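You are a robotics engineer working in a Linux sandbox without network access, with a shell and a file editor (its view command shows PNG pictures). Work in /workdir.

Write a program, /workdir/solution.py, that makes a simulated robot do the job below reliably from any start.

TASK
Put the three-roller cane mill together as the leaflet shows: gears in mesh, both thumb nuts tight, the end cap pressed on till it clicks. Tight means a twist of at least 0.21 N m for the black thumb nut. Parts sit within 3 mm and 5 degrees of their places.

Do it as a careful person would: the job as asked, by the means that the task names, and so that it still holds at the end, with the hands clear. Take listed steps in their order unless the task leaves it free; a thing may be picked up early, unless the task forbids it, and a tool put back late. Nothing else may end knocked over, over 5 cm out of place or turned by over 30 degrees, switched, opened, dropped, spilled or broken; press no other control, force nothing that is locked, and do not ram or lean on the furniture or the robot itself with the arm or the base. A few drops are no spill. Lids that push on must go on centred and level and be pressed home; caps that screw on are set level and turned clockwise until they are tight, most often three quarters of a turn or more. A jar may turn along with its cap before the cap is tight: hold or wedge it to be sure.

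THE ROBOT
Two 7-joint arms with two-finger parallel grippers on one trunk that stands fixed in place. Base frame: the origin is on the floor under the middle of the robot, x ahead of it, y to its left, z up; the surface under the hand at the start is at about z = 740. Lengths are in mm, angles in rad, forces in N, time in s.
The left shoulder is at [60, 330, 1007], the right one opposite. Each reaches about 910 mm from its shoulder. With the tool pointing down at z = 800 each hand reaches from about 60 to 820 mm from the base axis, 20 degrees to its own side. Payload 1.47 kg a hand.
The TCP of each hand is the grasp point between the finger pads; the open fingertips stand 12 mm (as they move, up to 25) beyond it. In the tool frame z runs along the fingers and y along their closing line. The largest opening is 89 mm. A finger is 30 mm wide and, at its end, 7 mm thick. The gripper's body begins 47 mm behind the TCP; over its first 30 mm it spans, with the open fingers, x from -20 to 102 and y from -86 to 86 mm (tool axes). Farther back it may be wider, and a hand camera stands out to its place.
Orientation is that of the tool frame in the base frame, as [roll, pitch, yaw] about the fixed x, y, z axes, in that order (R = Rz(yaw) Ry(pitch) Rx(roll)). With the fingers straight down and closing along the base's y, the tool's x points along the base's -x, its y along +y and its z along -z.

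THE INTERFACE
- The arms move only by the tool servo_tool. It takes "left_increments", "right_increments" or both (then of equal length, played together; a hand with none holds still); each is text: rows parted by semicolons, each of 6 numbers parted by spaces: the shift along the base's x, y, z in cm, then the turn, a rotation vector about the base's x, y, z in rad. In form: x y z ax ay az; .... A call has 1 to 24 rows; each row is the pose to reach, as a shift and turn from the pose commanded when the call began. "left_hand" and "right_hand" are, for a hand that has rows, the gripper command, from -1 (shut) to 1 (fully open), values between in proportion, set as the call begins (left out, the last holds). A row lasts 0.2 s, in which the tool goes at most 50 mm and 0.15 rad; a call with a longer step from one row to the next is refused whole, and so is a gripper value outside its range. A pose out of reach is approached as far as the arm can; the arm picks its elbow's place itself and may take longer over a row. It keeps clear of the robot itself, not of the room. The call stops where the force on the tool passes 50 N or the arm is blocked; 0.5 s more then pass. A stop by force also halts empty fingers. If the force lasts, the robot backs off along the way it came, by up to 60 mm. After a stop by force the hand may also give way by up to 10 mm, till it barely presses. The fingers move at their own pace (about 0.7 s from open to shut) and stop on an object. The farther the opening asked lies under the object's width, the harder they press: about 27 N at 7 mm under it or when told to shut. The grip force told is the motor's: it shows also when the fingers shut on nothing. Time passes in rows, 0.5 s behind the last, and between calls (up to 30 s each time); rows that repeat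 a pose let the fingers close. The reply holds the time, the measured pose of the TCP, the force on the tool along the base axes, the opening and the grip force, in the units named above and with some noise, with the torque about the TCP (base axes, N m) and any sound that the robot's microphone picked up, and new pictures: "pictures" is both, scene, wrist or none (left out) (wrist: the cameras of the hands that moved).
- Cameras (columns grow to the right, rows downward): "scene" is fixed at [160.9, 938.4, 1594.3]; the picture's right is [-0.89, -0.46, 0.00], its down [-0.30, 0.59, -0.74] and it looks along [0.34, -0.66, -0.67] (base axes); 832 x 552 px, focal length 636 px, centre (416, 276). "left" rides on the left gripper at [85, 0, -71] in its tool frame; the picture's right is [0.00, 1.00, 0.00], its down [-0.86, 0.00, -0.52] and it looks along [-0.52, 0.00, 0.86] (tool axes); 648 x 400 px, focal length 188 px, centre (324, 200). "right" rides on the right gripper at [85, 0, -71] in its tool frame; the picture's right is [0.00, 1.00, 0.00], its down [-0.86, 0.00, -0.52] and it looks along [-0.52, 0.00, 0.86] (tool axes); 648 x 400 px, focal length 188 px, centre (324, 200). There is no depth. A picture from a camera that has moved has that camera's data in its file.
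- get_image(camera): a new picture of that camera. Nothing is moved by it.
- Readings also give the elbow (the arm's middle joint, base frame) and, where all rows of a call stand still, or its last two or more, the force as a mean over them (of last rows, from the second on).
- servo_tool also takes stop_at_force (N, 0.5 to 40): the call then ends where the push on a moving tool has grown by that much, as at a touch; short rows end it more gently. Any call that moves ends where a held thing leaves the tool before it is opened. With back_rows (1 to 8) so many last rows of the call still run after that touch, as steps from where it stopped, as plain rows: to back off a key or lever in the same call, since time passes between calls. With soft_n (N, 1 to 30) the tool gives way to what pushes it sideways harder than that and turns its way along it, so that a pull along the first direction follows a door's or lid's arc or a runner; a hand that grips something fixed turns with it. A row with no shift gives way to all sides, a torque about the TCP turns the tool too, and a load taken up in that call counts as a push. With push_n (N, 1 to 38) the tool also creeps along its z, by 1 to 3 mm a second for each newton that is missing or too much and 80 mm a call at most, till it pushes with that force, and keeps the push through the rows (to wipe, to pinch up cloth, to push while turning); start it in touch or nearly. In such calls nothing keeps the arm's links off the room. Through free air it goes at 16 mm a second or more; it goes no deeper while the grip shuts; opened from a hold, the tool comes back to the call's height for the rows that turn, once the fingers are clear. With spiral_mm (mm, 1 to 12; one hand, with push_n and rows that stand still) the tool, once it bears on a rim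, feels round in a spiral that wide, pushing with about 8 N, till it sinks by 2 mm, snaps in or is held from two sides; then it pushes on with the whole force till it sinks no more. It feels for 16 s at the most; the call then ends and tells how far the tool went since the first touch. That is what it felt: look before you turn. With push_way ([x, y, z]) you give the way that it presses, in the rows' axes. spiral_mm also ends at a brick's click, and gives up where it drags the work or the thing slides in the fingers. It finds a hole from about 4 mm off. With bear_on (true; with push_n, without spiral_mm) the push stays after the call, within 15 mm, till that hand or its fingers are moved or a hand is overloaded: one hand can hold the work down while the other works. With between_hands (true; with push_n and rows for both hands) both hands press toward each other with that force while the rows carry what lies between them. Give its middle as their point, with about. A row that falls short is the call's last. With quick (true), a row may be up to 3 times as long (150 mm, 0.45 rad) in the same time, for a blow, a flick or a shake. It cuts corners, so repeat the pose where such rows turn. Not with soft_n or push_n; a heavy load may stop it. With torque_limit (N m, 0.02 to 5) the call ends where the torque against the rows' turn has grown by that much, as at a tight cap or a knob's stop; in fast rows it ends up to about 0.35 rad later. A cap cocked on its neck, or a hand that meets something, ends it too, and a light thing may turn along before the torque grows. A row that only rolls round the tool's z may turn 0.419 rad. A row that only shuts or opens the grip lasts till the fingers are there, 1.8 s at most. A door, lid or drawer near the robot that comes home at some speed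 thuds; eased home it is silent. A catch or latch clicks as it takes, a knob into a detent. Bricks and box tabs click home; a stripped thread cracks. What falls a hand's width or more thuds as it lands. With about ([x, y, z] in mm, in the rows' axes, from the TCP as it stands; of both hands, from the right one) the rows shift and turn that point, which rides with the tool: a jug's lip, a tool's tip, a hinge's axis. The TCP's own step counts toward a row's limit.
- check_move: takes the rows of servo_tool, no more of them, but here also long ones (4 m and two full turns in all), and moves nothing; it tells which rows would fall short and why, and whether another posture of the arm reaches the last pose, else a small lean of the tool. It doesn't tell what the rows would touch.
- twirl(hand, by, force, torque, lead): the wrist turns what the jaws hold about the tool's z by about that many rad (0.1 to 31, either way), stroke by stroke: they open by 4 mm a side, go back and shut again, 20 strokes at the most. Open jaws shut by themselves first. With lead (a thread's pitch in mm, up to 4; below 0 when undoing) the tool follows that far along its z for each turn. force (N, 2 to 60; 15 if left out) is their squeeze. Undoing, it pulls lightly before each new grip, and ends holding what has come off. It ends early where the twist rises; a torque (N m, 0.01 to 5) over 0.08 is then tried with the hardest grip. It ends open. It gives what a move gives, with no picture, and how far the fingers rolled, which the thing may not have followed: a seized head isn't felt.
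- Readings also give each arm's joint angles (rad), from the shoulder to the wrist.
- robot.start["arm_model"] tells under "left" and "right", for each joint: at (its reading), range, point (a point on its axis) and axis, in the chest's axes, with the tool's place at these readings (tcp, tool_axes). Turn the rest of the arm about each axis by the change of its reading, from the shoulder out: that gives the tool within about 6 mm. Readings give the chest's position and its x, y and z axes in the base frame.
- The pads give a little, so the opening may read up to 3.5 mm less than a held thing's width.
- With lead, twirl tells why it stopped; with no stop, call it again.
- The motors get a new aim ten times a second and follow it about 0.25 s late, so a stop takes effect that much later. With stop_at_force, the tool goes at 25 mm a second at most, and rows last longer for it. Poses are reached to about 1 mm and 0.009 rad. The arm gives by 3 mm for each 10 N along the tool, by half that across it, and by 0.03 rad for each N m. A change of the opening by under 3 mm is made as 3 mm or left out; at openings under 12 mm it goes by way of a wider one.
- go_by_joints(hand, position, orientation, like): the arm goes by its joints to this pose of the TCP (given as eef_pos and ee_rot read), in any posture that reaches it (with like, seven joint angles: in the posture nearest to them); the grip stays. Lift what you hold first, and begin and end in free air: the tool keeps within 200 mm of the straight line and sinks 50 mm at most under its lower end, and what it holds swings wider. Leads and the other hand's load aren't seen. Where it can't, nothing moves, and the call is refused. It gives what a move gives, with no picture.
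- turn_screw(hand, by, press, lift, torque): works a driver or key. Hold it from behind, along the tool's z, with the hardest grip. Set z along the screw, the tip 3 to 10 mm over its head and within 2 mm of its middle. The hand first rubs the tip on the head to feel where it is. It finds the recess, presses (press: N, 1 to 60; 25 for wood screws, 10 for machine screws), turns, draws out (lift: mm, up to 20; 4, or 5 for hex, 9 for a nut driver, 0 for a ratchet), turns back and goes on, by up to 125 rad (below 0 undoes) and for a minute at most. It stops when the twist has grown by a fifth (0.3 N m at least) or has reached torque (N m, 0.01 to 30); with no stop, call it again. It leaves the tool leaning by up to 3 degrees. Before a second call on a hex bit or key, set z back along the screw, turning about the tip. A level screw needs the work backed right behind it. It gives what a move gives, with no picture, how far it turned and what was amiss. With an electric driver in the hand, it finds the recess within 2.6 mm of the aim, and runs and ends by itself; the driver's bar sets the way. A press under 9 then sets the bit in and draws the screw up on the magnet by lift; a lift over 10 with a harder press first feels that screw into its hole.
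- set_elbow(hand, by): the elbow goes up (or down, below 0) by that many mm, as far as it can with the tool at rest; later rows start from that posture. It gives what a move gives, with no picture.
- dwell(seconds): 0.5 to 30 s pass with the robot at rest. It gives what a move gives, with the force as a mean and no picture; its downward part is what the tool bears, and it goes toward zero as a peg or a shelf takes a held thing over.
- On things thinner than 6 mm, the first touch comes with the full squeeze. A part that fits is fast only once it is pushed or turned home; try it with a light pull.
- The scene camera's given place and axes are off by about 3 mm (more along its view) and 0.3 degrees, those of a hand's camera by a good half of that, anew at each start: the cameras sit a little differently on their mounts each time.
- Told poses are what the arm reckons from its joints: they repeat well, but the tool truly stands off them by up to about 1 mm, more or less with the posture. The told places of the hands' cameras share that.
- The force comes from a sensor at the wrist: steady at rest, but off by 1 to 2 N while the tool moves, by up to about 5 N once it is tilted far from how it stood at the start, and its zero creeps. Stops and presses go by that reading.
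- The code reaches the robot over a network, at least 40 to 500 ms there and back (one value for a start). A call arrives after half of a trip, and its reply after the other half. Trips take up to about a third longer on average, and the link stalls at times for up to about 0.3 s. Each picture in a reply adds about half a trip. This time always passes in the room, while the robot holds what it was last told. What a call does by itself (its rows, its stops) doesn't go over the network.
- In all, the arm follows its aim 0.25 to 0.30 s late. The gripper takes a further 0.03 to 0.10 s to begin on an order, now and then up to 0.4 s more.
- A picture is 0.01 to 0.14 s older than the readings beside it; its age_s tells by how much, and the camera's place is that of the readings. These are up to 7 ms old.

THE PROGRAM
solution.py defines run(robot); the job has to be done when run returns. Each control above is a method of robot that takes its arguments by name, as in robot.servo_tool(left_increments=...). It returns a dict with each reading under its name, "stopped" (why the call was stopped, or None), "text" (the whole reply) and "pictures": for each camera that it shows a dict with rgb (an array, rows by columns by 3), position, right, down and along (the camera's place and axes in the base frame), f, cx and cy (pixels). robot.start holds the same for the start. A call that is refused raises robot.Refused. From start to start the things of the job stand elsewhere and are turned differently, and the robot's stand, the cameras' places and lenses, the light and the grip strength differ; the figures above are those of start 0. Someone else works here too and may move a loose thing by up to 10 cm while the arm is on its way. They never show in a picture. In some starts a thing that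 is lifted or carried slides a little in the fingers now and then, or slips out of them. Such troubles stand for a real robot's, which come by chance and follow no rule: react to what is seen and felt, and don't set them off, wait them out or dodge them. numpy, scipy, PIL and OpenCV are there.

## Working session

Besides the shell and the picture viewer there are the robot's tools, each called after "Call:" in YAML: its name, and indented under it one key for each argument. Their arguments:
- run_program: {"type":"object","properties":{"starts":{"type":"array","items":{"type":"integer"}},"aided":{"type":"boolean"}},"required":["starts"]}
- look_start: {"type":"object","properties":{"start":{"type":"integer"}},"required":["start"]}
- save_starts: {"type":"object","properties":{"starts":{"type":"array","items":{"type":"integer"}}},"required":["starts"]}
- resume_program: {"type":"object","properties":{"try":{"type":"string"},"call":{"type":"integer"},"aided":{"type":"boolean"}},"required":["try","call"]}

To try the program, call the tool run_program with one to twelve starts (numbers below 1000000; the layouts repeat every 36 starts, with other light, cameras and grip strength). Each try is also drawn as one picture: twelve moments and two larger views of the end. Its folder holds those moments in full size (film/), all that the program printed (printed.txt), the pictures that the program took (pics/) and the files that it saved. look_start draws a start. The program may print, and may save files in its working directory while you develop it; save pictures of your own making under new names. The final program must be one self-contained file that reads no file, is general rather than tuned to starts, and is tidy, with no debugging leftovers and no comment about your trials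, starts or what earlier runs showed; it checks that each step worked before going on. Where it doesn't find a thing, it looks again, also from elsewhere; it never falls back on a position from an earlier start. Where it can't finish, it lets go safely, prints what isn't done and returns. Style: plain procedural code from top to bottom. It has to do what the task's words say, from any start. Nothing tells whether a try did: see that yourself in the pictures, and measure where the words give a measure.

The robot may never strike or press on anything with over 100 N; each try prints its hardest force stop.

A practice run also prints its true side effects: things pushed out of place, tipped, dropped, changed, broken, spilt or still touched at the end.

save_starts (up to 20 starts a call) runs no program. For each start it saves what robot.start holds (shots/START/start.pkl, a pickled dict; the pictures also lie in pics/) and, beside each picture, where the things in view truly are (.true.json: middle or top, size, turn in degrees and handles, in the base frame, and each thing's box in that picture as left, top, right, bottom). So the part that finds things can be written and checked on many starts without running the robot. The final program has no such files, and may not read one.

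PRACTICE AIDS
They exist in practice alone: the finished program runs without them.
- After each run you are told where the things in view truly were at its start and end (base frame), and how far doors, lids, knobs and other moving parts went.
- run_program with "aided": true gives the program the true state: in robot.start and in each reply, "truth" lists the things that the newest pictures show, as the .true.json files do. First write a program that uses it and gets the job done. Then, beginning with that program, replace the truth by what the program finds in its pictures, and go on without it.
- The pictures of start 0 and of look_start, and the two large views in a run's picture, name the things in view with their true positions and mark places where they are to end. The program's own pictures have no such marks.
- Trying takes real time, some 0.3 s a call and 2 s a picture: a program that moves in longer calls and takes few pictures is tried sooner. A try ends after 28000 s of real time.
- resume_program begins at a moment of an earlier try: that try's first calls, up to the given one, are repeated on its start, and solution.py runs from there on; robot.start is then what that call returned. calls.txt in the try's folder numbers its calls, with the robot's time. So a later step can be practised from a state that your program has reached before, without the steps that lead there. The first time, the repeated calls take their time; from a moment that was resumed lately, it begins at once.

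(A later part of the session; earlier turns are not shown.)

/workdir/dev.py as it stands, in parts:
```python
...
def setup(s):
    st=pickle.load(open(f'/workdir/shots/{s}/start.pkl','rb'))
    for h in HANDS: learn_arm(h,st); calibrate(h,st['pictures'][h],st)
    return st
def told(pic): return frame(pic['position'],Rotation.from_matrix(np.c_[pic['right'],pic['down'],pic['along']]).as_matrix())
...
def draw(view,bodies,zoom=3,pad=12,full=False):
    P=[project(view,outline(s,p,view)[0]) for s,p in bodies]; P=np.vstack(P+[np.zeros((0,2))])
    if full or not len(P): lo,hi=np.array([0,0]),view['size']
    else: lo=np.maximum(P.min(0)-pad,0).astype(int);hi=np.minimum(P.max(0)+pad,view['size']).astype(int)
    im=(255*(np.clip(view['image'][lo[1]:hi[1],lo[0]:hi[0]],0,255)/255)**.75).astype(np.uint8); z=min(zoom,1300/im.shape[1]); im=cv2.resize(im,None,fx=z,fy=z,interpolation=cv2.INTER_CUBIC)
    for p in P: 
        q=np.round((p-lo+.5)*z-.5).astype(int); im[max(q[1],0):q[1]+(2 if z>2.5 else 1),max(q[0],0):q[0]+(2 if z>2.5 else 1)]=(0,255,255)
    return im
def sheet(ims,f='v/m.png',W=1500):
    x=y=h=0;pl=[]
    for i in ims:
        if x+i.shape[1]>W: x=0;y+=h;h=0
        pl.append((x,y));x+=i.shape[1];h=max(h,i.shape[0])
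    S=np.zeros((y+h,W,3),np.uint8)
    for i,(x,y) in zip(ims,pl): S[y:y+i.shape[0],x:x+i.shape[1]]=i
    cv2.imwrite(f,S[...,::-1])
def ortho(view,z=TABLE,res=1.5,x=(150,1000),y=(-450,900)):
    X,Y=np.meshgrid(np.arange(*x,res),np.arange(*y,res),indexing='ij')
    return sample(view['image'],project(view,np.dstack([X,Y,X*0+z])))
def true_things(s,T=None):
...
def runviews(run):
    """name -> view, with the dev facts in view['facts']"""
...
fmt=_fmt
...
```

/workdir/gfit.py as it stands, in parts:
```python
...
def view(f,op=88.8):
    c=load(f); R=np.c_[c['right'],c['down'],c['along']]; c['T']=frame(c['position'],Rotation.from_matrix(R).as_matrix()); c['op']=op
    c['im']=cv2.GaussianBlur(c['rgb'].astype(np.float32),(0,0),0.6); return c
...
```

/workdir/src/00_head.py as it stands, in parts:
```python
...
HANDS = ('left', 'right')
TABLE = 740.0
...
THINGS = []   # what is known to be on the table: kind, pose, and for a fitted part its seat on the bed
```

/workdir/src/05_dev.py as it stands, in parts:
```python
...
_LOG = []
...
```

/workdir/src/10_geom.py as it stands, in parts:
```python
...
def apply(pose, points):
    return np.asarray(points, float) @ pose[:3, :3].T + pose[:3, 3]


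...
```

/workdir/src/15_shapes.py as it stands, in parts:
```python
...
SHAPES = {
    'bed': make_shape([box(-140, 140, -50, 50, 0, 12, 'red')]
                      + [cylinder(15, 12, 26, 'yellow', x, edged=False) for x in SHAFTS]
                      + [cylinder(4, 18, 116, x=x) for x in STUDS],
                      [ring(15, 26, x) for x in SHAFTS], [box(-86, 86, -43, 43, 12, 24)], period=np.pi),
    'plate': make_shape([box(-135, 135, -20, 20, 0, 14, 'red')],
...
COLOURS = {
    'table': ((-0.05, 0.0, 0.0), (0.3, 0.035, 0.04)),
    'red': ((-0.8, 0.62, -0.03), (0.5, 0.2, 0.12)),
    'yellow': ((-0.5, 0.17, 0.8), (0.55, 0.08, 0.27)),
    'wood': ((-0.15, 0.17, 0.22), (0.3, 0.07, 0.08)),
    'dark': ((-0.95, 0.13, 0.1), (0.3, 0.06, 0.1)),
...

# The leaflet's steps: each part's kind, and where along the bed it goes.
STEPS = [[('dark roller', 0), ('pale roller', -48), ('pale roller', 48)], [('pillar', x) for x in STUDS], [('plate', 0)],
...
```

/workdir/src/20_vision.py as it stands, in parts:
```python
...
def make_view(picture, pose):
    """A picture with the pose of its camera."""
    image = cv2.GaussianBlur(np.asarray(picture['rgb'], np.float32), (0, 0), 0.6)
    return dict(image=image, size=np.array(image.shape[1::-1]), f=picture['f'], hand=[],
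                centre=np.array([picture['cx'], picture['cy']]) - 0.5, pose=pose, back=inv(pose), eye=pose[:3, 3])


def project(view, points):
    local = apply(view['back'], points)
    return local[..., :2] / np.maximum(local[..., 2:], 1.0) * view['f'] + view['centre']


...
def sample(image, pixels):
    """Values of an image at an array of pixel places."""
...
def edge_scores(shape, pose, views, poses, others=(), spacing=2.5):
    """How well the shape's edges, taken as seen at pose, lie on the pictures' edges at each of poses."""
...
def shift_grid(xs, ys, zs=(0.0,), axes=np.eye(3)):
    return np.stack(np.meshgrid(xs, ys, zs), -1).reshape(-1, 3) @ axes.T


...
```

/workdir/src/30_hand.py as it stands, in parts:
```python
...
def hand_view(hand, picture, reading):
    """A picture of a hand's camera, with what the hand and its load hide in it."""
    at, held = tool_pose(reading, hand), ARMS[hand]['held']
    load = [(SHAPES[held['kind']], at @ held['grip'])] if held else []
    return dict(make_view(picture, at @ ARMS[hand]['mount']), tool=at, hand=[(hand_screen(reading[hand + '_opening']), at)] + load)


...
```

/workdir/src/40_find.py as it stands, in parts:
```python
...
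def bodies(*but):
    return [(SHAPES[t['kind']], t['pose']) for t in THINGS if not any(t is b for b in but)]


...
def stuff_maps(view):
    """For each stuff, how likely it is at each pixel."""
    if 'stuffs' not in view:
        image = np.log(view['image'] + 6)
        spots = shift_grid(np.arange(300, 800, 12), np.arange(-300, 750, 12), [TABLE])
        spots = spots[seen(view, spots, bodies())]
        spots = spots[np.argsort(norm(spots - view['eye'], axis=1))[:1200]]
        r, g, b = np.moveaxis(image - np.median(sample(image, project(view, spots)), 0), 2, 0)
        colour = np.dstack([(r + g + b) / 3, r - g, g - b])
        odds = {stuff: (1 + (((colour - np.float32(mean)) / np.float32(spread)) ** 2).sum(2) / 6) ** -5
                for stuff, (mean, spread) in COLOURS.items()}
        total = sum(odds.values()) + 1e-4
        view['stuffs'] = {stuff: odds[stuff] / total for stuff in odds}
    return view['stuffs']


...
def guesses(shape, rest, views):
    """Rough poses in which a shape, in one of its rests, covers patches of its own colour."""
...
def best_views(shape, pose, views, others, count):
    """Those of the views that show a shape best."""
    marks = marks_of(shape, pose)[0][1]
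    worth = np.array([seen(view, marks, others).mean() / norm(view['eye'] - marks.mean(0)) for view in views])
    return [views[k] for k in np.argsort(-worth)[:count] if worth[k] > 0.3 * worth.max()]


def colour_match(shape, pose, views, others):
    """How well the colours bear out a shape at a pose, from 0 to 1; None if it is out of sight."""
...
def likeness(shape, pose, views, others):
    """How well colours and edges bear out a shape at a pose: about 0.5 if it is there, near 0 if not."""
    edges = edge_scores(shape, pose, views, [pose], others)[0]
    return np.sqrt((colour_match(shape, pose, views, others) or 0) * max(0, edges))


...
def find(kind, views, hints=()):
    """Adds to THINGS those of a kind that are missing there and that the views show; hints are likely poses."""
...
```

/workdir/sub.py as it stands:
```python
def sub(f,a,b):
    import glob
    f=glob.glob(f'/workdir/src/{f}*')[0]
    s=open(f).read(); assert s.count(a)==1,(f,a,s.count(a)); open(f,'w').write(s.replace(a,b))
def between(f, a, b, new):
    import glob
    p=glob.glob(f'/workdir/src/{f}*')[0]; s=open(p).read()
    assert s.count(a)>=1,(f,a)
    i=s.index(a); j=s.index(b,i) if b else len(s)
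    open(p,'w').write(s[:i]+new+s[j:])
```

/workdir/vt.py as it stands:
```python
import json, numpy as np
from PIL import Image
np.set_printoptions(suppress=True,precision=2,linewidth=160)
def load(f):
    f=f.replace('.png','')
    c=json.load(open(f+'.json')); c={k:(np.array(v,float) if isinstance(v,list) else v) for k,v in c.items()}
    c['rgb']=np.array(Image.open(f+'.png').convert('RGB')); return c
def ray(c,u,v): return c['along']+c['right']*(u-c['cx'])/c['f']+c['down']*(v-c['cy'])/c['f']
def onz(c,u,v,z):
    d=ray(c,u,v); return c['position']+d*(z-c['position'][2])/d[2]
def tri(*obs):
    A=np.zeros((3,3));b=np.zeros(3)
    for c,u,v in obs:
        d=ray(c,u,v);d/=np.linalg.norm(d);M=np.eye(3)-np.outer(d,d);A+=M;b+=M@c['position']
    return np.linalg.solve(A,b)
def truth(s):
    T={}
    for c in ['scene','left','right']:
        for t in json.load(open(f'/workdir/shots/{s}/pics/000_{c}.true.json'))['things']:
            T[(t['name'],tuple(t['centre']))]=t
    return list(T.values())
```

```bash
cd /workdir; ./lr 021_start1 267 290 170; ./lg 021_start1 'FORCE|STOP' 260; ./lg 021_start29 'FORCE|STOP' 260; ./lg 021_start29 'WIND' 100 | awk 'NR%5==0'; ./lg 021_start14 'WIND' 100 | awk 'NR%3==0';
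```

```text
 829.5 #267 L 12 <733.6 36.4 883.3|-179.6 -14.1 22.7> err [-0.63,0.27,5.71] F [-0.4,-0.4,-0.4] op 31.90 22.30 TOUCH7
 829.5 #267 NUT touch [-0.7,0.35,5.71]
 833.3 #268 L 15 <733.8 36.8 882.8|-179.8 -14.1 -62.9> err [0.65,1.01,-0.5] F [-4.4,2.5,3.9] op 31.90 22.80  
 833.3 #268 NUT turned [-0.15,1.3,5.21] [-4.4,2.5,3.9]
 836.5 #269 L 13 <733.9 36.7 882.7|-179.9 -13.8 -63.0> err [0.1,-0.1,-12.1] F [-2.9,1.3,-3.9] op 31.90 22.00 TOUCH12
 836.5 #269 PULL [0.1,-0.1,-0.1] [-2.9,1.3,-3.9]
 838.1 #270 L 4 <733.8 36.8 882.7|-179.7 -14.3 -63.0> err [-0.1,0.1,0.0] F [-9.5,4.6,2.3] op 31.90 22.40  
 840.3 #271 L 2 <733.9 36.8 883.0|-179.6 -14.3 -63.1> err [0.1,0.0,0.3] F [-0.1,-0.1,0.1] op 42.00 0.00  
 843.9 #272 L 14 <735.0 36.3 876.1|-179.8 -14.1 23.0> err [0.87,-1.02,-6.35] F [0.0,-0.2,-0.1] op 42.00 0.20  
 845.8 #273 L 3 <734.5 37.1 876.8|-179.6 -14.2 22.9> err [0.37,-0.22,-5.65] F [3.2,-1.8,-0.9] op 31.50 27.00  
 849.4 #274 L 13 <734.0 37.6 877.1|-179.9 -14.3 -63.0> err [0.2,0.8,-5.35] F [9.9,-3.4,-8.2] op 31.50 27.90  
 849.4 #274 WIND 1 0 [-0.09,-0.08,0.05] [9.9,-3.4,-8.2]
 851.2 #275 L 2 <734.1 37.6 877.1|-179.8 -14.3 -63.0> err [0.1,0.0,0.0] F [-0.1,0.0,0.1] op 42.40 0.00  
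 854.8 #276 L 14 <733.1 36.3 893.6|-179.8 -14.2 23.0> err [-1.03,-1.02,11.4] F [0.1,-0.4,0.2] op 42.40 0.10  
 856.7 #277 L 3 <733.2 37.4 889.9|-179.4 -14.5 22.8> err [-0.93,0.08,7.7] F [-6.4,1.7,9.7] op 31.50 27.30  
 860.1 #278 L 13 <734.3 36.8 887.2|-179.5 -14.5 -62.8> err [0.5,-0.0,5.0] F [-8.5,3.1,14.6] op 30.80 26.80  
 860.1 #278 WIND 2 0 [0.07,0.28,0.06] [-8.5,3.1,14.6]
 861.9 #279 L 2 <734.3 36.7 887.2|-179.5 -14.4 -62.8> err [0.0,-0.1,0.0] F [0.0,0.0,0.0] op 42.00 0.00  
 863.0 #280 L 14 <734.3 37.5 874.6|-180.0 -14.2 -62.9> err [0.17,0.18,-7.35] F [-0.1,0.8,2.2] op 42.00 0.00 FORCE3
 866.6 #281 L 14 <734.9 38.5 876.0|-179.8 -14.2 22.8> err [0.77,1.18,-5.95] F [6.7,-0.4,-6.2] op 30.80 21.90  stops so far: 1,the hardest at 50 N
 870.2 #282 L 13 <734.4 36.7 876.0|-179.7 -14.1 -62.7> err [0.6,-0.1,-5.95] F [11.7,-2.7,-13.0] op 30.80 21.80  stops so far: 1,the hardest at 50 N
 870.2 #282 WIND 3 0 [-0.14,-0.25,0.03] [11.7,-2.7,-13.0]
 871.9 #283 L 2 <733.7 36.5 876.6|-179.7 -14.1 -62.8> err [-0.7,-0.2,0.6] F [-0.1,-0.2,-0.1] op 42.00 0.00  stops so far: 1,the hardest at 50 N
 875.5 #284 L 14 <733.5 35.9 892.2|-179.8 -14.6 22.8> err [-0.63,-1.42,10.5] F [0.1,-0.4,-0.1] op 42.00 0.00  stops so far: 1,the hardest at 50 N
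 877.4 #285 L 3 <733.0 37.4 891.9|-179.8 -14.6 22.7> err [-1.13,0.08,10.2] F [-5.6,2.1,10.9] op 31.20 24.60  stops so far: 1,the hardest at 50 N
 880.8 #286 L 13 <734.5 36.1 887.3|-179.2 -14.1 -62.7> err [0.7,-0.7,5.6] F [-7.8,3.8,15.9] op 30.80 25.30  stops so far: 1,the hardest at 50 N
 880.8 #286 WIND 4 0 [0.11,0.22,0.03] [-7.8,3.8,15.9]
 882.5 #287 L 2 <734.4 36.1 887.4|-179.3 -14.2 -62.7> err [-0.1,0.0,0.1] F [-0.1,-0.2,0.1] op 42.40 0.10  stops so far: 1,the hardest at 50 N
 886.6 #288 L 14 <737.3 41.3 874.4|-179.9 -14.7 22.6> err [3.17,3.98,-7.05] F [1.5,4.0,8.8] op 42.80 2.90  stops so far: 1,the hardest at 50 N
 888.1 #289 L 3 <734.1 38.2 875.6|-179.7 -13.8 23.4> err [-0.03,0.88,-5.85] F [0.1,-0.3,1.2] op 31.50 28.30 STOP3 the held thing left the tool; the commanded pose is now 
 891.5 #290 L 13 <733.9 37.7 875.7|-179.8 -13.9 -63.2> err [0.1,0.9,-5.75] F [2.0,2.5,-13.2] op 31.50 27.40  stops so far: 1,the hardest at 50 N
 891.5 #290 WIND 5 0 [0.03,-0.09,0.04] [2.0,2.5,-13.2]
 657.4 #256 WIND 5 0 [-0.12,0.14,0.05] [-9.7,-10.1,-3.8]
 712.8 #276 WIND 10 0 [-0.02,0.2,0.03] [-5.5,-3.3,19.4]
 772.6 #296 WIND 15 0 [-0.14,0.27,0.02] [-7.1,-15.1,-3.6]
 827.5 #316 WIND 20 0 [-0.4,0.16,0.04] [-6.7,-15.2,-4.1]
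 887.3 #337 WIND 25 0 [0.22,-0.14,0.03] [6.7,14.4,0.3]
 945.0 #357 WIND 30 0 [-0.03,-0.04,0.1] [-7.1,1.9,2.7]
1001.6 #377 WIND 35 0 [0.1,0.18,0.15] [-10.4,3.5,11.5]
1060.2 #397 WIND 40 0 [-0.06,-0.07,0.05] [-3.1,-1.0,0.2]
1023.2 #370 WIND 3 0 [-0.1,-0.11,-0.02] [7.0,1.0,-4.9]
1054.4 #382 WIND 6 0 [-0.14,0.19,-0.02] [-5.8,0.0,10.3]
1084.7 #394 WIND 9 0 [-0.03,-0.15,-0.09] [8.7,0.5,-3.9]
1116.9 #406 WIND 12 0 [-0.13,0.24,-0.01] [-11.9,-1.1,6.6]
1147.4 #418 WIND 15 0 [-0.23,-0.25,0.01] [11.8,0.3,-1.1]
1177.7 #430 WIND 18 0 [-0.05,0.05,-0.07] [-7.7,0.4,3.4]
1207.4 #442 WIND 21 0 [-0.02,-0.22,0.01] [7.4,0.0,2.4]
1239.1 #454 WIND 24 0 [0.08,0.07,0.0] [-7.0,-1.0,4.3]
1267.3 #466 WIND 27 2 [0.12,0.13,-0.2] [1.8,0.4,-0.2]
```

```bash
cd /workdir; ./lg 021_start14 'TROUBLE|STEP|SPOT' 150 | head -14; for n in $(./lg 021_start14 'TROUBLE.*(stopped|short)' | awk '{print substr($2,2)}'); do echo; grep -E " #($((n-1))|$n) " runs/021_start14/log.txt | sed 's/, /,/g' | cut -c1-330; done;  ./lg 021_start26 'TROUBLE|SURVEY|find crank|SLIDE' 250
```

```text
  40.8 #13 STEP pale roller -48 cost 0.00 left 0.00 <587.8 498.0 739.7|0.0 0.0 0.0>
  89.6 #30 STEP dark roller 0 cost 0.25 left 0.00 <572.4 634.3 739.2|0.0 0.0 0.0>
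 125.3 #48 STEP pale roller 48 cost 32.29 left 5.00 <772.9 598.2 762.8|1.9 89.4 79.8>
 142.7 #57 SPOT pale roller <636.8 515.5 762.4|-180.0 90.0 -60.0> <612.8 556.7 766.8|180.0 -43.9 120.2>
 161.5 #66 STEP pale roller 48 cost 13.90 left 4.00 <636.6 516.9 763.8|-0.1 88.9 120.1>
 180.2 #75 SPOT pale roller <607.0 564.0 740.0|0.0 0.0 90.0> <607.3 569.7 797.8|-179.8 45.8 90.2>
 202.8 #84 STEP pale roller 48 cost 0.02 left 0.00 <606.8 561.9 740.0|0.0 0.0 90.0>
 229.8 #96 TROUBLE the left arm was stopped on its way
 231.8 #97 SPOT pale roller <595.0 522.0 740.0|0.0 0.0 0.0> <596.2 521.8 842.1|-179.6 1.6 -0.1>
 276.3 #116 STEP pale roller 48 cost 28.92 left 4.50 <587.5 517.2 760.8|0.1 87.8 3.6>
 283.8 #118 TROUBLE the pale roller is not where it was
 312.4 #129 STEP pale roller 48 cost 14.94 left 4.25 <649.8 569.8 760.9|0.2 88.3 93.3>
 336.3 #138 SPOT pale roller <610.0 570.0 740.0|0.0 0.0 120.0> <613.1 564.3 796.3|-179.7 -60.1 119.7>
 357.8 #148 STEP pale roller 48 cost 0.03 left 0.00 <611.2 567.7 740.0|0.0 0.0 120.0>

 224.4 #95 held  pale roller change [-0.22,-0.01,0.86] [0.22,1.38,0.0] share 0.68 edges 0.55
 224.4 #95 mill <699.4 256.6 740.3|0.0 0.0 5.3> moved [-0.13,0.1,-1.04] share 0.62 edges 0.52
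 224.4 #95 travel left heights [238,273,273]
 229.8 #96   follow left 21 <743.3 258.7 941.8|180.0 1.3 -25.2> err [-4.86,-1.61,57.36] F [-2.2,0.6,-6.4] op 15.60 26.00 q [0.3,1.0,-0.4,0.7,0.3,1.6,-0.4] stopped in row 20 (left hand): the force on the tool passed its limit at 58 N (the readings are from after the stop); the commanded pose is now the measured one stops so far: 
 229.8 #96 TROUBLE the left arm was stopped on its way

 379.0 #159 held  pale roller change [-0.85,0.17,1.57] [0.17,1.03,0.0] share 0.70 edges 0.62
 379.0 #159 mill <699.0 256.3 740.2|0.0 0.0 5.3> moved [-1.09,-0.19,-0.67] share 0.60 edges 0.52
 379.0 #159 travel left heights [241,273,273,273]
 384.2 #160   follow left 20 <739.6 256.4 991.7|-179.8 -1.1 -24.6> err [-7.3,-4.61,107.91] F [-0.9,-1.4,0.1] op 15.60 25.30 q [0.2,0.9,-0.4,0.6,0.3,1.6,-0.4] stopped in row 19 (left hand): the force on the tool passed its limit at 50 N (the readings are from after the stop); the commanded pose is now the measured one stops so fa
 384.2 #160 TROUBLE the left arm was stopped on its way
 384.2 #160 SPOT pale roller <604.0 522.0 740.0|0.0 0.0 0.0> <604.0 522.2 841.9|-179.9 1.4 0.4>
 384.2 #160 travel left heights [259,259,203,143,137,137,124,117]

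 393.0 #162   follow left 33 <603.1 524.3 854.1|179.7 0.9 0.0> err [-0.9,2.3,-9.04] F [-0.3,0.0,-2.9] op 15.60 26.00 q [0.1,0.6,-0.6,1.7,0.3,1.0,-0.6]  stops so far: 2,the hardest at 58 N
 393.0 #162 TROUBLE the left arm fell short
  40.1 #13 find crank [((0.38),[384.0,143.0,740.0],0),((0.25),[499.0,127.0,738.0],0),((0.24),[480.0,129.0,734.0],0),((0.22),[364.0,146.0,741.0],0),((0.08),[608.0,65.0,752.0],1)]
  40.1 #13 SURVEY lacks ['crank']
 110.0 #33 find crank [((0.32),[889.0,516.0,740.0],0),((0.31),[890.0,517.0,741.0],0),((0.26),[483.0,130.0,736.0],0),((0.26),[1017.0,511.0,740.0],0),((0.26),[1025.0,512.0,741.0],0)]
 110.0 #33 SURVEY lacks ['crank']
 759.8 #265 TROUBLE the nut is not where it was
 792.6 #277 find crank [((0.04),[596.0,7.0,737.0],0),((0.03),[596.0,7.0,738.0],0),((0.03),[584.0,-113.0,754.0],1),((0.03),[597.0,5.0,739.0],0),((0.02),[596.0,7.0,737.0],0)]
 792.6 #277 SURVEY lacks ['crank']
 845.6 #297 find crank [((0.3),[355.0,142.0,755.0],1),((0.3),[888.0,516.0,740.0],0),((0.27),[1017.0,513.0,740.0],0),((0.2),[354.0,132.0,743.0],0),((0.19),[483.0,119.0,751.0],1)]
 845.6 #297 SURVEY lacks ['crank']
1224.9 #415 TROUBLE no crank is found
1256.7 #427 find crank [((0.34),[320.0,148.0,752.0],1),((0.28),[340.0,144.0,754.0],1),((0.24),[371.0,267.0,755.0],1),((0.23),[342.0,274.0,752.0],1),((0.22),[329.0,146.0,740.0],0)]
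1256.7 #427 SURVEY lacks ['crank']
1307.5 #447 find crank [((0.38),[319.0,149.0,750.0],1),((0.31),[888.0,516.0,740.0],0),((0.3),[328.0,149.0,740.0],0),((0.28),[327.0,148.0,740.0],0),((0.26),[1024.0,517.0,740.0],0)]
1307.5 #447 SURVEY lacks []
1349.7 #464 find crank [((0.72),[487.0,150.0,741.0],0),((0.72),[487.0,150.0,741.0],0),((0.71),[487.0,151.0,741.0],0),((0.49),[478.0,282.0,743.0],0),((0.48),[497.0,160.0,754.0],1)]
```

```bash
cd /workdir; cat > /tmp/a.py <<'E'
from dev import *
V=runviews('021_start26'); K=sorted(V); print(K[:14])
S=[V[k] for k in K[:13]]; THINGS[:]=V[K[13]]['facts']['things']
p=[t for t in true_things(26) if t['kind']=='crank'][0]['pose']; sh=SHAPES['crank']; print(fmt(p))
print([(t['kind'],fmt(t['pose'])[:16]) for t in THINGS if norm(t['pose'][:2,3]-[444,135])<150])
ims=[]
for v in best_views(sh,p,S,bodies(),5):
    print(v['name'],likeness(sh,p,[v],bodies()),colour_match(sh,p,[v],bodies()),edge_scores(sh,p,[v],[p],bodies()))
    ims.append(draw(v,[(sh,p)],3,30))
    m=stuff_maps(v); w=dict(v,image=255*np.dstack([m['wood'],m['table'],m['black']])); ims.append(draw(w,[(sh,p)],3,30))
sheet(ims)
for SS in (S[:4],S):
  for r in sh['rests'][:2]: print([fmt(g)[:15] for g in guesses(sh,r,SS)])
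E
./py /tmp/a.py
```

```text
[6, 9, 11, 13, 16, 18, 20, 23, 25, 27, 29, 31, 33, 35]
<384.3 144.5 741.2|0.0 5.0 -9.0>
[('gear', '<433.7 28.0 739.')]
023_left 0.44015290010576447 0.3219008 [0.6]
027_left 0.43670552181819905 0.3239017 [0.59]
020_right 0.2457422174055919 0.14279452 [0.42]
009_left 0.3273401550841266 0.19902919 [0.54]
016_right 0.3669839776307717 0.30535984 [0.44]
['<477.9 122.0 74', '<358.1 154.0 74', '<431.0 132.0 74', '<555.0 132.0 74', '<143.0 -120.0 7', '<267.0 -120.0 7', '<321.0 306.1 74', '<353.0 425.9 74']
['<478.8 121.7 74', '<357.2 154.3 74', '<427.0 132.0 74', '<553.0 132.0 74', '<142.0 -120.0 7', '<268.0 -120.0 7', '<808.0 -513.0 7', '<808.0 -387.0 7']
['<477.9 122.0 74', '<358.1 154.0 74', '<427.1 139.0 74', '<546.9 107.0 74', '<1020.0 522.0 7', '<896.0 522.0 74', '<143.0 282.0 74', '<267.0 282.0 74']
['<475.8 124.7 74', '<354.2 157.3 74', '<429.2 139.3 74', '<550.8 106.7 74', '<1021.0 522.0 7', '<895.0 522.0 74', '<142.0 177.0 74', '<268.0 177.0 74']
```

View /workdir/v/m.png

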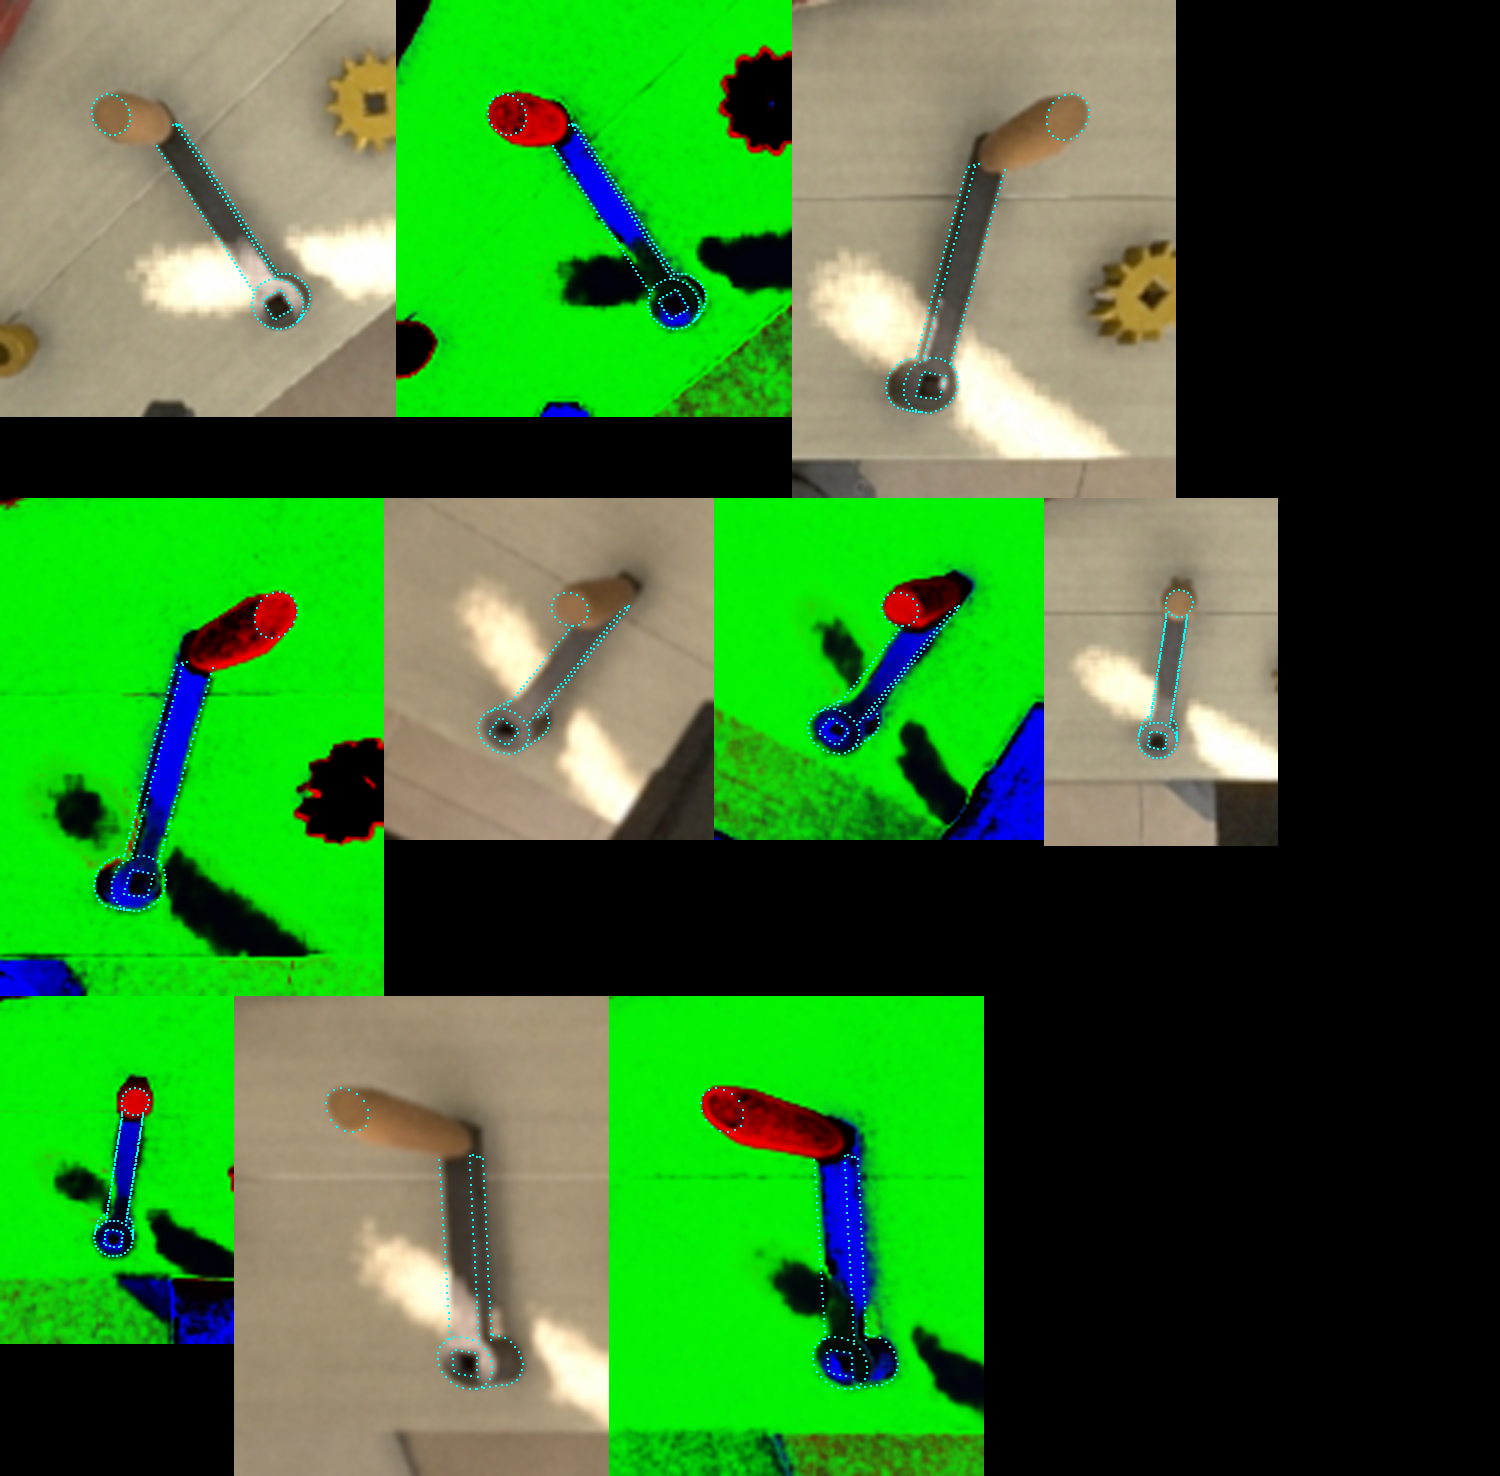

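```bash
cd /workdir; cat > /tmp/a.py <<'E'
from dev import *
R=[]
for s in range(36):
    st=setup(s); V=[hand_view(h,st['pictures'][h],st) for h in HANDS]
    p=st['pictures']['scene']; v=make_view(p,told(p)); 
    o=ortho(v,res=4,x=(300,850),y=(-350,750)); L=np.log(o.mean(2)+6); m=np.median(L)
    R.append((float((L>m+0.25).mean()),s,o,float(np.exp(m))))
R.sort(key=lambda r:-r[0]); print([(s,round(f,3),int(m)) for f,s,_,m in R])
sheet([cv2.putText(np.ascontiguousarray(o.astype(np.uint8)[::-1,::-1]),str(s),(3,14),0,.5,(0,0,255)) for f,s,o,_ in R[:15]],W=1380)
E
./py /tmp/a.py
```

```text
[(28, 0.276, 123), (27, 0.269, 127), (22, 0.195, 111), (18, 0.191, 118), (21, 0.158, 128), (10, 0.136, 85), (19, 0.106, 111), (30, 0.099, 133), (23, 0.094, 116), (14, 0.085, 114), (31, 0.08, 111), (34, 0.062, 106), (32, 0.055, 105), (25, 0.04, 120), (9, 0.04, 110), (5, 0.039, 125), (24, 0.039, 135), (20, 0.039, 109), (7, 0.037, 98), (26, 0.037, 93), (33, 0.029, 108), (6, 0.027, 135), (13, 0.026, 120), (15, 0.026, 124), (0, 0.025, 110), (4, 0.022, 113), (11, 0.022, 135), (12, 0.021, 120), (3, 0.021, 105), (8, 0.019, 115), (1, 0.019, 89), (2, 0.017, 119), (35, 0.01, 124), (17, 0.009, 98), (16, 0.008, 114), (29, 0.008, 119)]
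```

View /workdir/v/m.png

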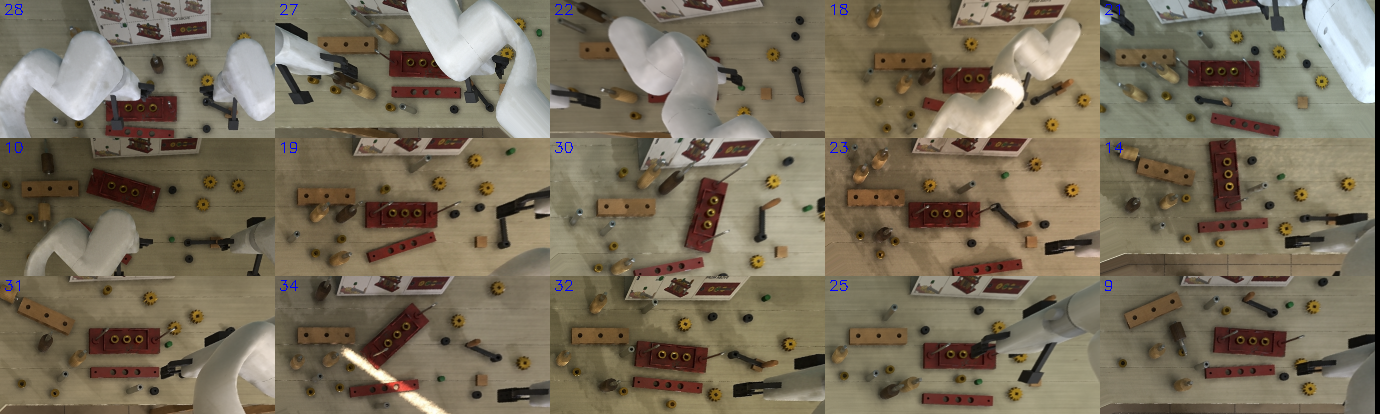

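```bash
cd /workdir; cat > /tmp/e.py <<'E'
from sub import *
sub('40', '''        colour = np.dstack([(r + g + b) / 3, r - g, g - b])
        odds = {stuff: (1 + (((colour - np.float32(mean)) / np.float32(spread)) ** 2).sum(2) / 6) ** -5
                for stuff, (mean, spread) in COLOURS.items()}
''', '''        colour, odds = np.dstack([(r + g + b) / 3, r - g, g - b]), {}
        glare = np.uint8((view['image'].mean(2) > 238) & (colour[..., 0] > 0.4))
        sunny = cv2.dilate(cv2.erode(glare, np.ones((4, 4))), np.ones((51, 51)))
        for stuff, (mean, spread) in COLOURS.items():
            off = colour - np.float32(mean)
            off[..., 0] -= sunny * np.clip(off[..., 0], 0, SUNLIGHT)
            odds[stuff] = (1 + ((off / np.float32(spread)) ** 2).sum(2) / 6) ** -5
''')
sub('15', '''# The leaflet's steps''', '''SUNLIGHT = 1.1  # how much lighter a stuff may be beside the glare of a sunbeam

# The leaflet's steps''')
sub('15', "}\n\nSUNLIGHT", "}\nSUNLIGHT")
E
./py /tmp/e.py; cat >> /tmp/a.py <<'E'
E
cat > /tmp/a.py <<'E'
from dev import *
V=runviews('021_start26'); K=sorted(V)
S=[V[k] for k in K[:13]]; THINGS[:]=V[K[13]]['facts']['things']
p=[t for t in true_things(26) if t['kind']=='crank'][0]['pose']; sh=SHAPES['crank']
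ims=[]
for v in best_views(sh,p,S,bodies(),5):
    im=np.log(v['image']+6); ref=np.median(sample(im,project(v,shift_grid(np.arange(450,520,10),np.arange(60,110,10),[TABLE]))),0)
    P=apply(p,[[x,0,17.9] for x in (-11,11,20,30,40,60,90)]); c=sample(im,project(v,P))-ref
    print(v['name'],'%.2f'%likeness(sh,p,[v],bodies()),np.exp(ref).round(),np.c_[c.mean(1),c[:,0]-c[:,1],c[:,1]-c[:,2]].round(2).tolist())
    m=stuff_maps(v); w=dict(v,image=255*np.dstack([m['wood'],m['table'],m['black']])); ims.append(draw(w,[(sh,p)],2,30))
for SS in (S[:4],S):
    THINGS[:]=[t for t in THINGS if t['kind']!='crank']; find('crank',SS); import dev; print(dev._LOG[-1])
st=setup(34); THINGS.clear()
for h in HANDS:
    v=hand_view(h,st['pictures'][h],st); m=stuff_maps(v); ims+=[v['image'].astype(np.uint8),(255*np.dstack([m['red'],m['steel'],m['black']])).astype(np.uint8)]
sheet(ims,W=1300)
E
./py /tmp/a.py
```

```text
023_left 0.50 [157. 146. 115.] [[-0.9700000286102295, -0.009999999776482582, -0.09000000357627869], [0.3100000023841858, 0.029999999329447746, -0.12999999523162842], [0.3499999940395355, 0.03999999910593033, -0.14000000059604645], [0.25, 0.03999999910593033, -0.12999999523162842], [-0.4399999976158142, 0.029999999329447746, -0.12999999523162842], [-1.059999942779541, -0.03999999910593033, -0.20000000298023224], [-1.2799999713897705, -0.03999999910593033, -0.10000000149011612]]
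027_left 0.48 [156. 144. 113.] [[-0.9599999785423279, -0.019999999552965164, -0.07999999821186066], [-0.6000000238418579, 0.029999999329447746, -0.10999999940395355], [-0.6200000047683716, 0.009999999776482582, -0.14000000059604645], [-0.6700000166893005, 0.009999999776482582, -0.11999999731779099], [-0.8100000023841858, -0.009999999776482582, -0.15000000596046448], [-1.0299999713897705, -0.029999999329447746, -0.1899999976158142], [-1.0800000429153442, -0.029999999329447746, -0.14000000059604645]]
020_right 0.32 [157. 138. 106.] [[-0.47999998927116394, -0.0, -0.05999999865889549], [-0.4399999976158142, 0.019999999552965164, -0.15000000596046448], [-0.3499999940395355, 0.029999999329447746, -0.11999999731779099], [-0.3700000047683716, 0.019999999552965164, -0.10999999940395355], [-0.5600000023841858, 0.009999999776482582, -0.10000000149011612], [-0.7400000095367432, -0.009999999776482582, -0.15000000596046448], [-0.44999998807907104, 0.20000000298023224, 0.10999999940395355]]
009_left 0.46 [163. 151. 120.] [[-0.6399999856948853, -0.029999999329447746, -0.14000000059604645], [-0.30000001192092896, 0.0, -0.1599999964237213], [-0.30000001192092896, 0.009999999776482582, -0.14000000059604645], [-0.36000001430511475, 0.029999999329447746, -0.12999999523162842], [-0.6800000071525574, 0.019999999552965164, -0.12999999523162842], [-0.7300000190734863, -0.03999999910593033, -0.1899999976158142], [-0.800000011920929, -0.019999999552965164, -0.20000000298023224]]
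016_right 0.42 [149. 129.  98.] [[-1.0299999713897705, 0.029999999329447746, 0.009999999776482582], [0.3499999940395355, 0.009999999776482582, -0.15000000596046448], [0.33000001311302185, 0.019999999552965164, -0.12999999523162842], [0.28999999165534973, 0.019999999552965164, -0.10999999940395355], [0.019999999552965164, 0.03999999910593033, -0.12999999523162842], [-1.1799999475479126, 0.029999999329447746, -0.03999999910593033], [-1.25, 0.009999999776482582, -0.07999999821186066]]
   0.0 #0 find crank [((0.42), [385.0, 143.0, 742.0], 0), ((0.4), [385.0, 142.0, 741.0], 0), ((0.28), [499.0, 124.0, 739.0], 0), ((0.26), [499.0, 123.0, 737.0], 0), ((0.25), [390.0, 155.0, 756.0], 1)]
   0.0 #0 find crank [((0.44), [384.0, 144.0, 742.0], 0), ((0.4), [384.0, 144.0, 741.0], 0), ((0.32), [889.0, 516.0, 740.0], 0), ((0.29), [383.0, 135.0, 754.0], 1), ((0.28), [499.0, 124.0, 739.0], 0)]
```

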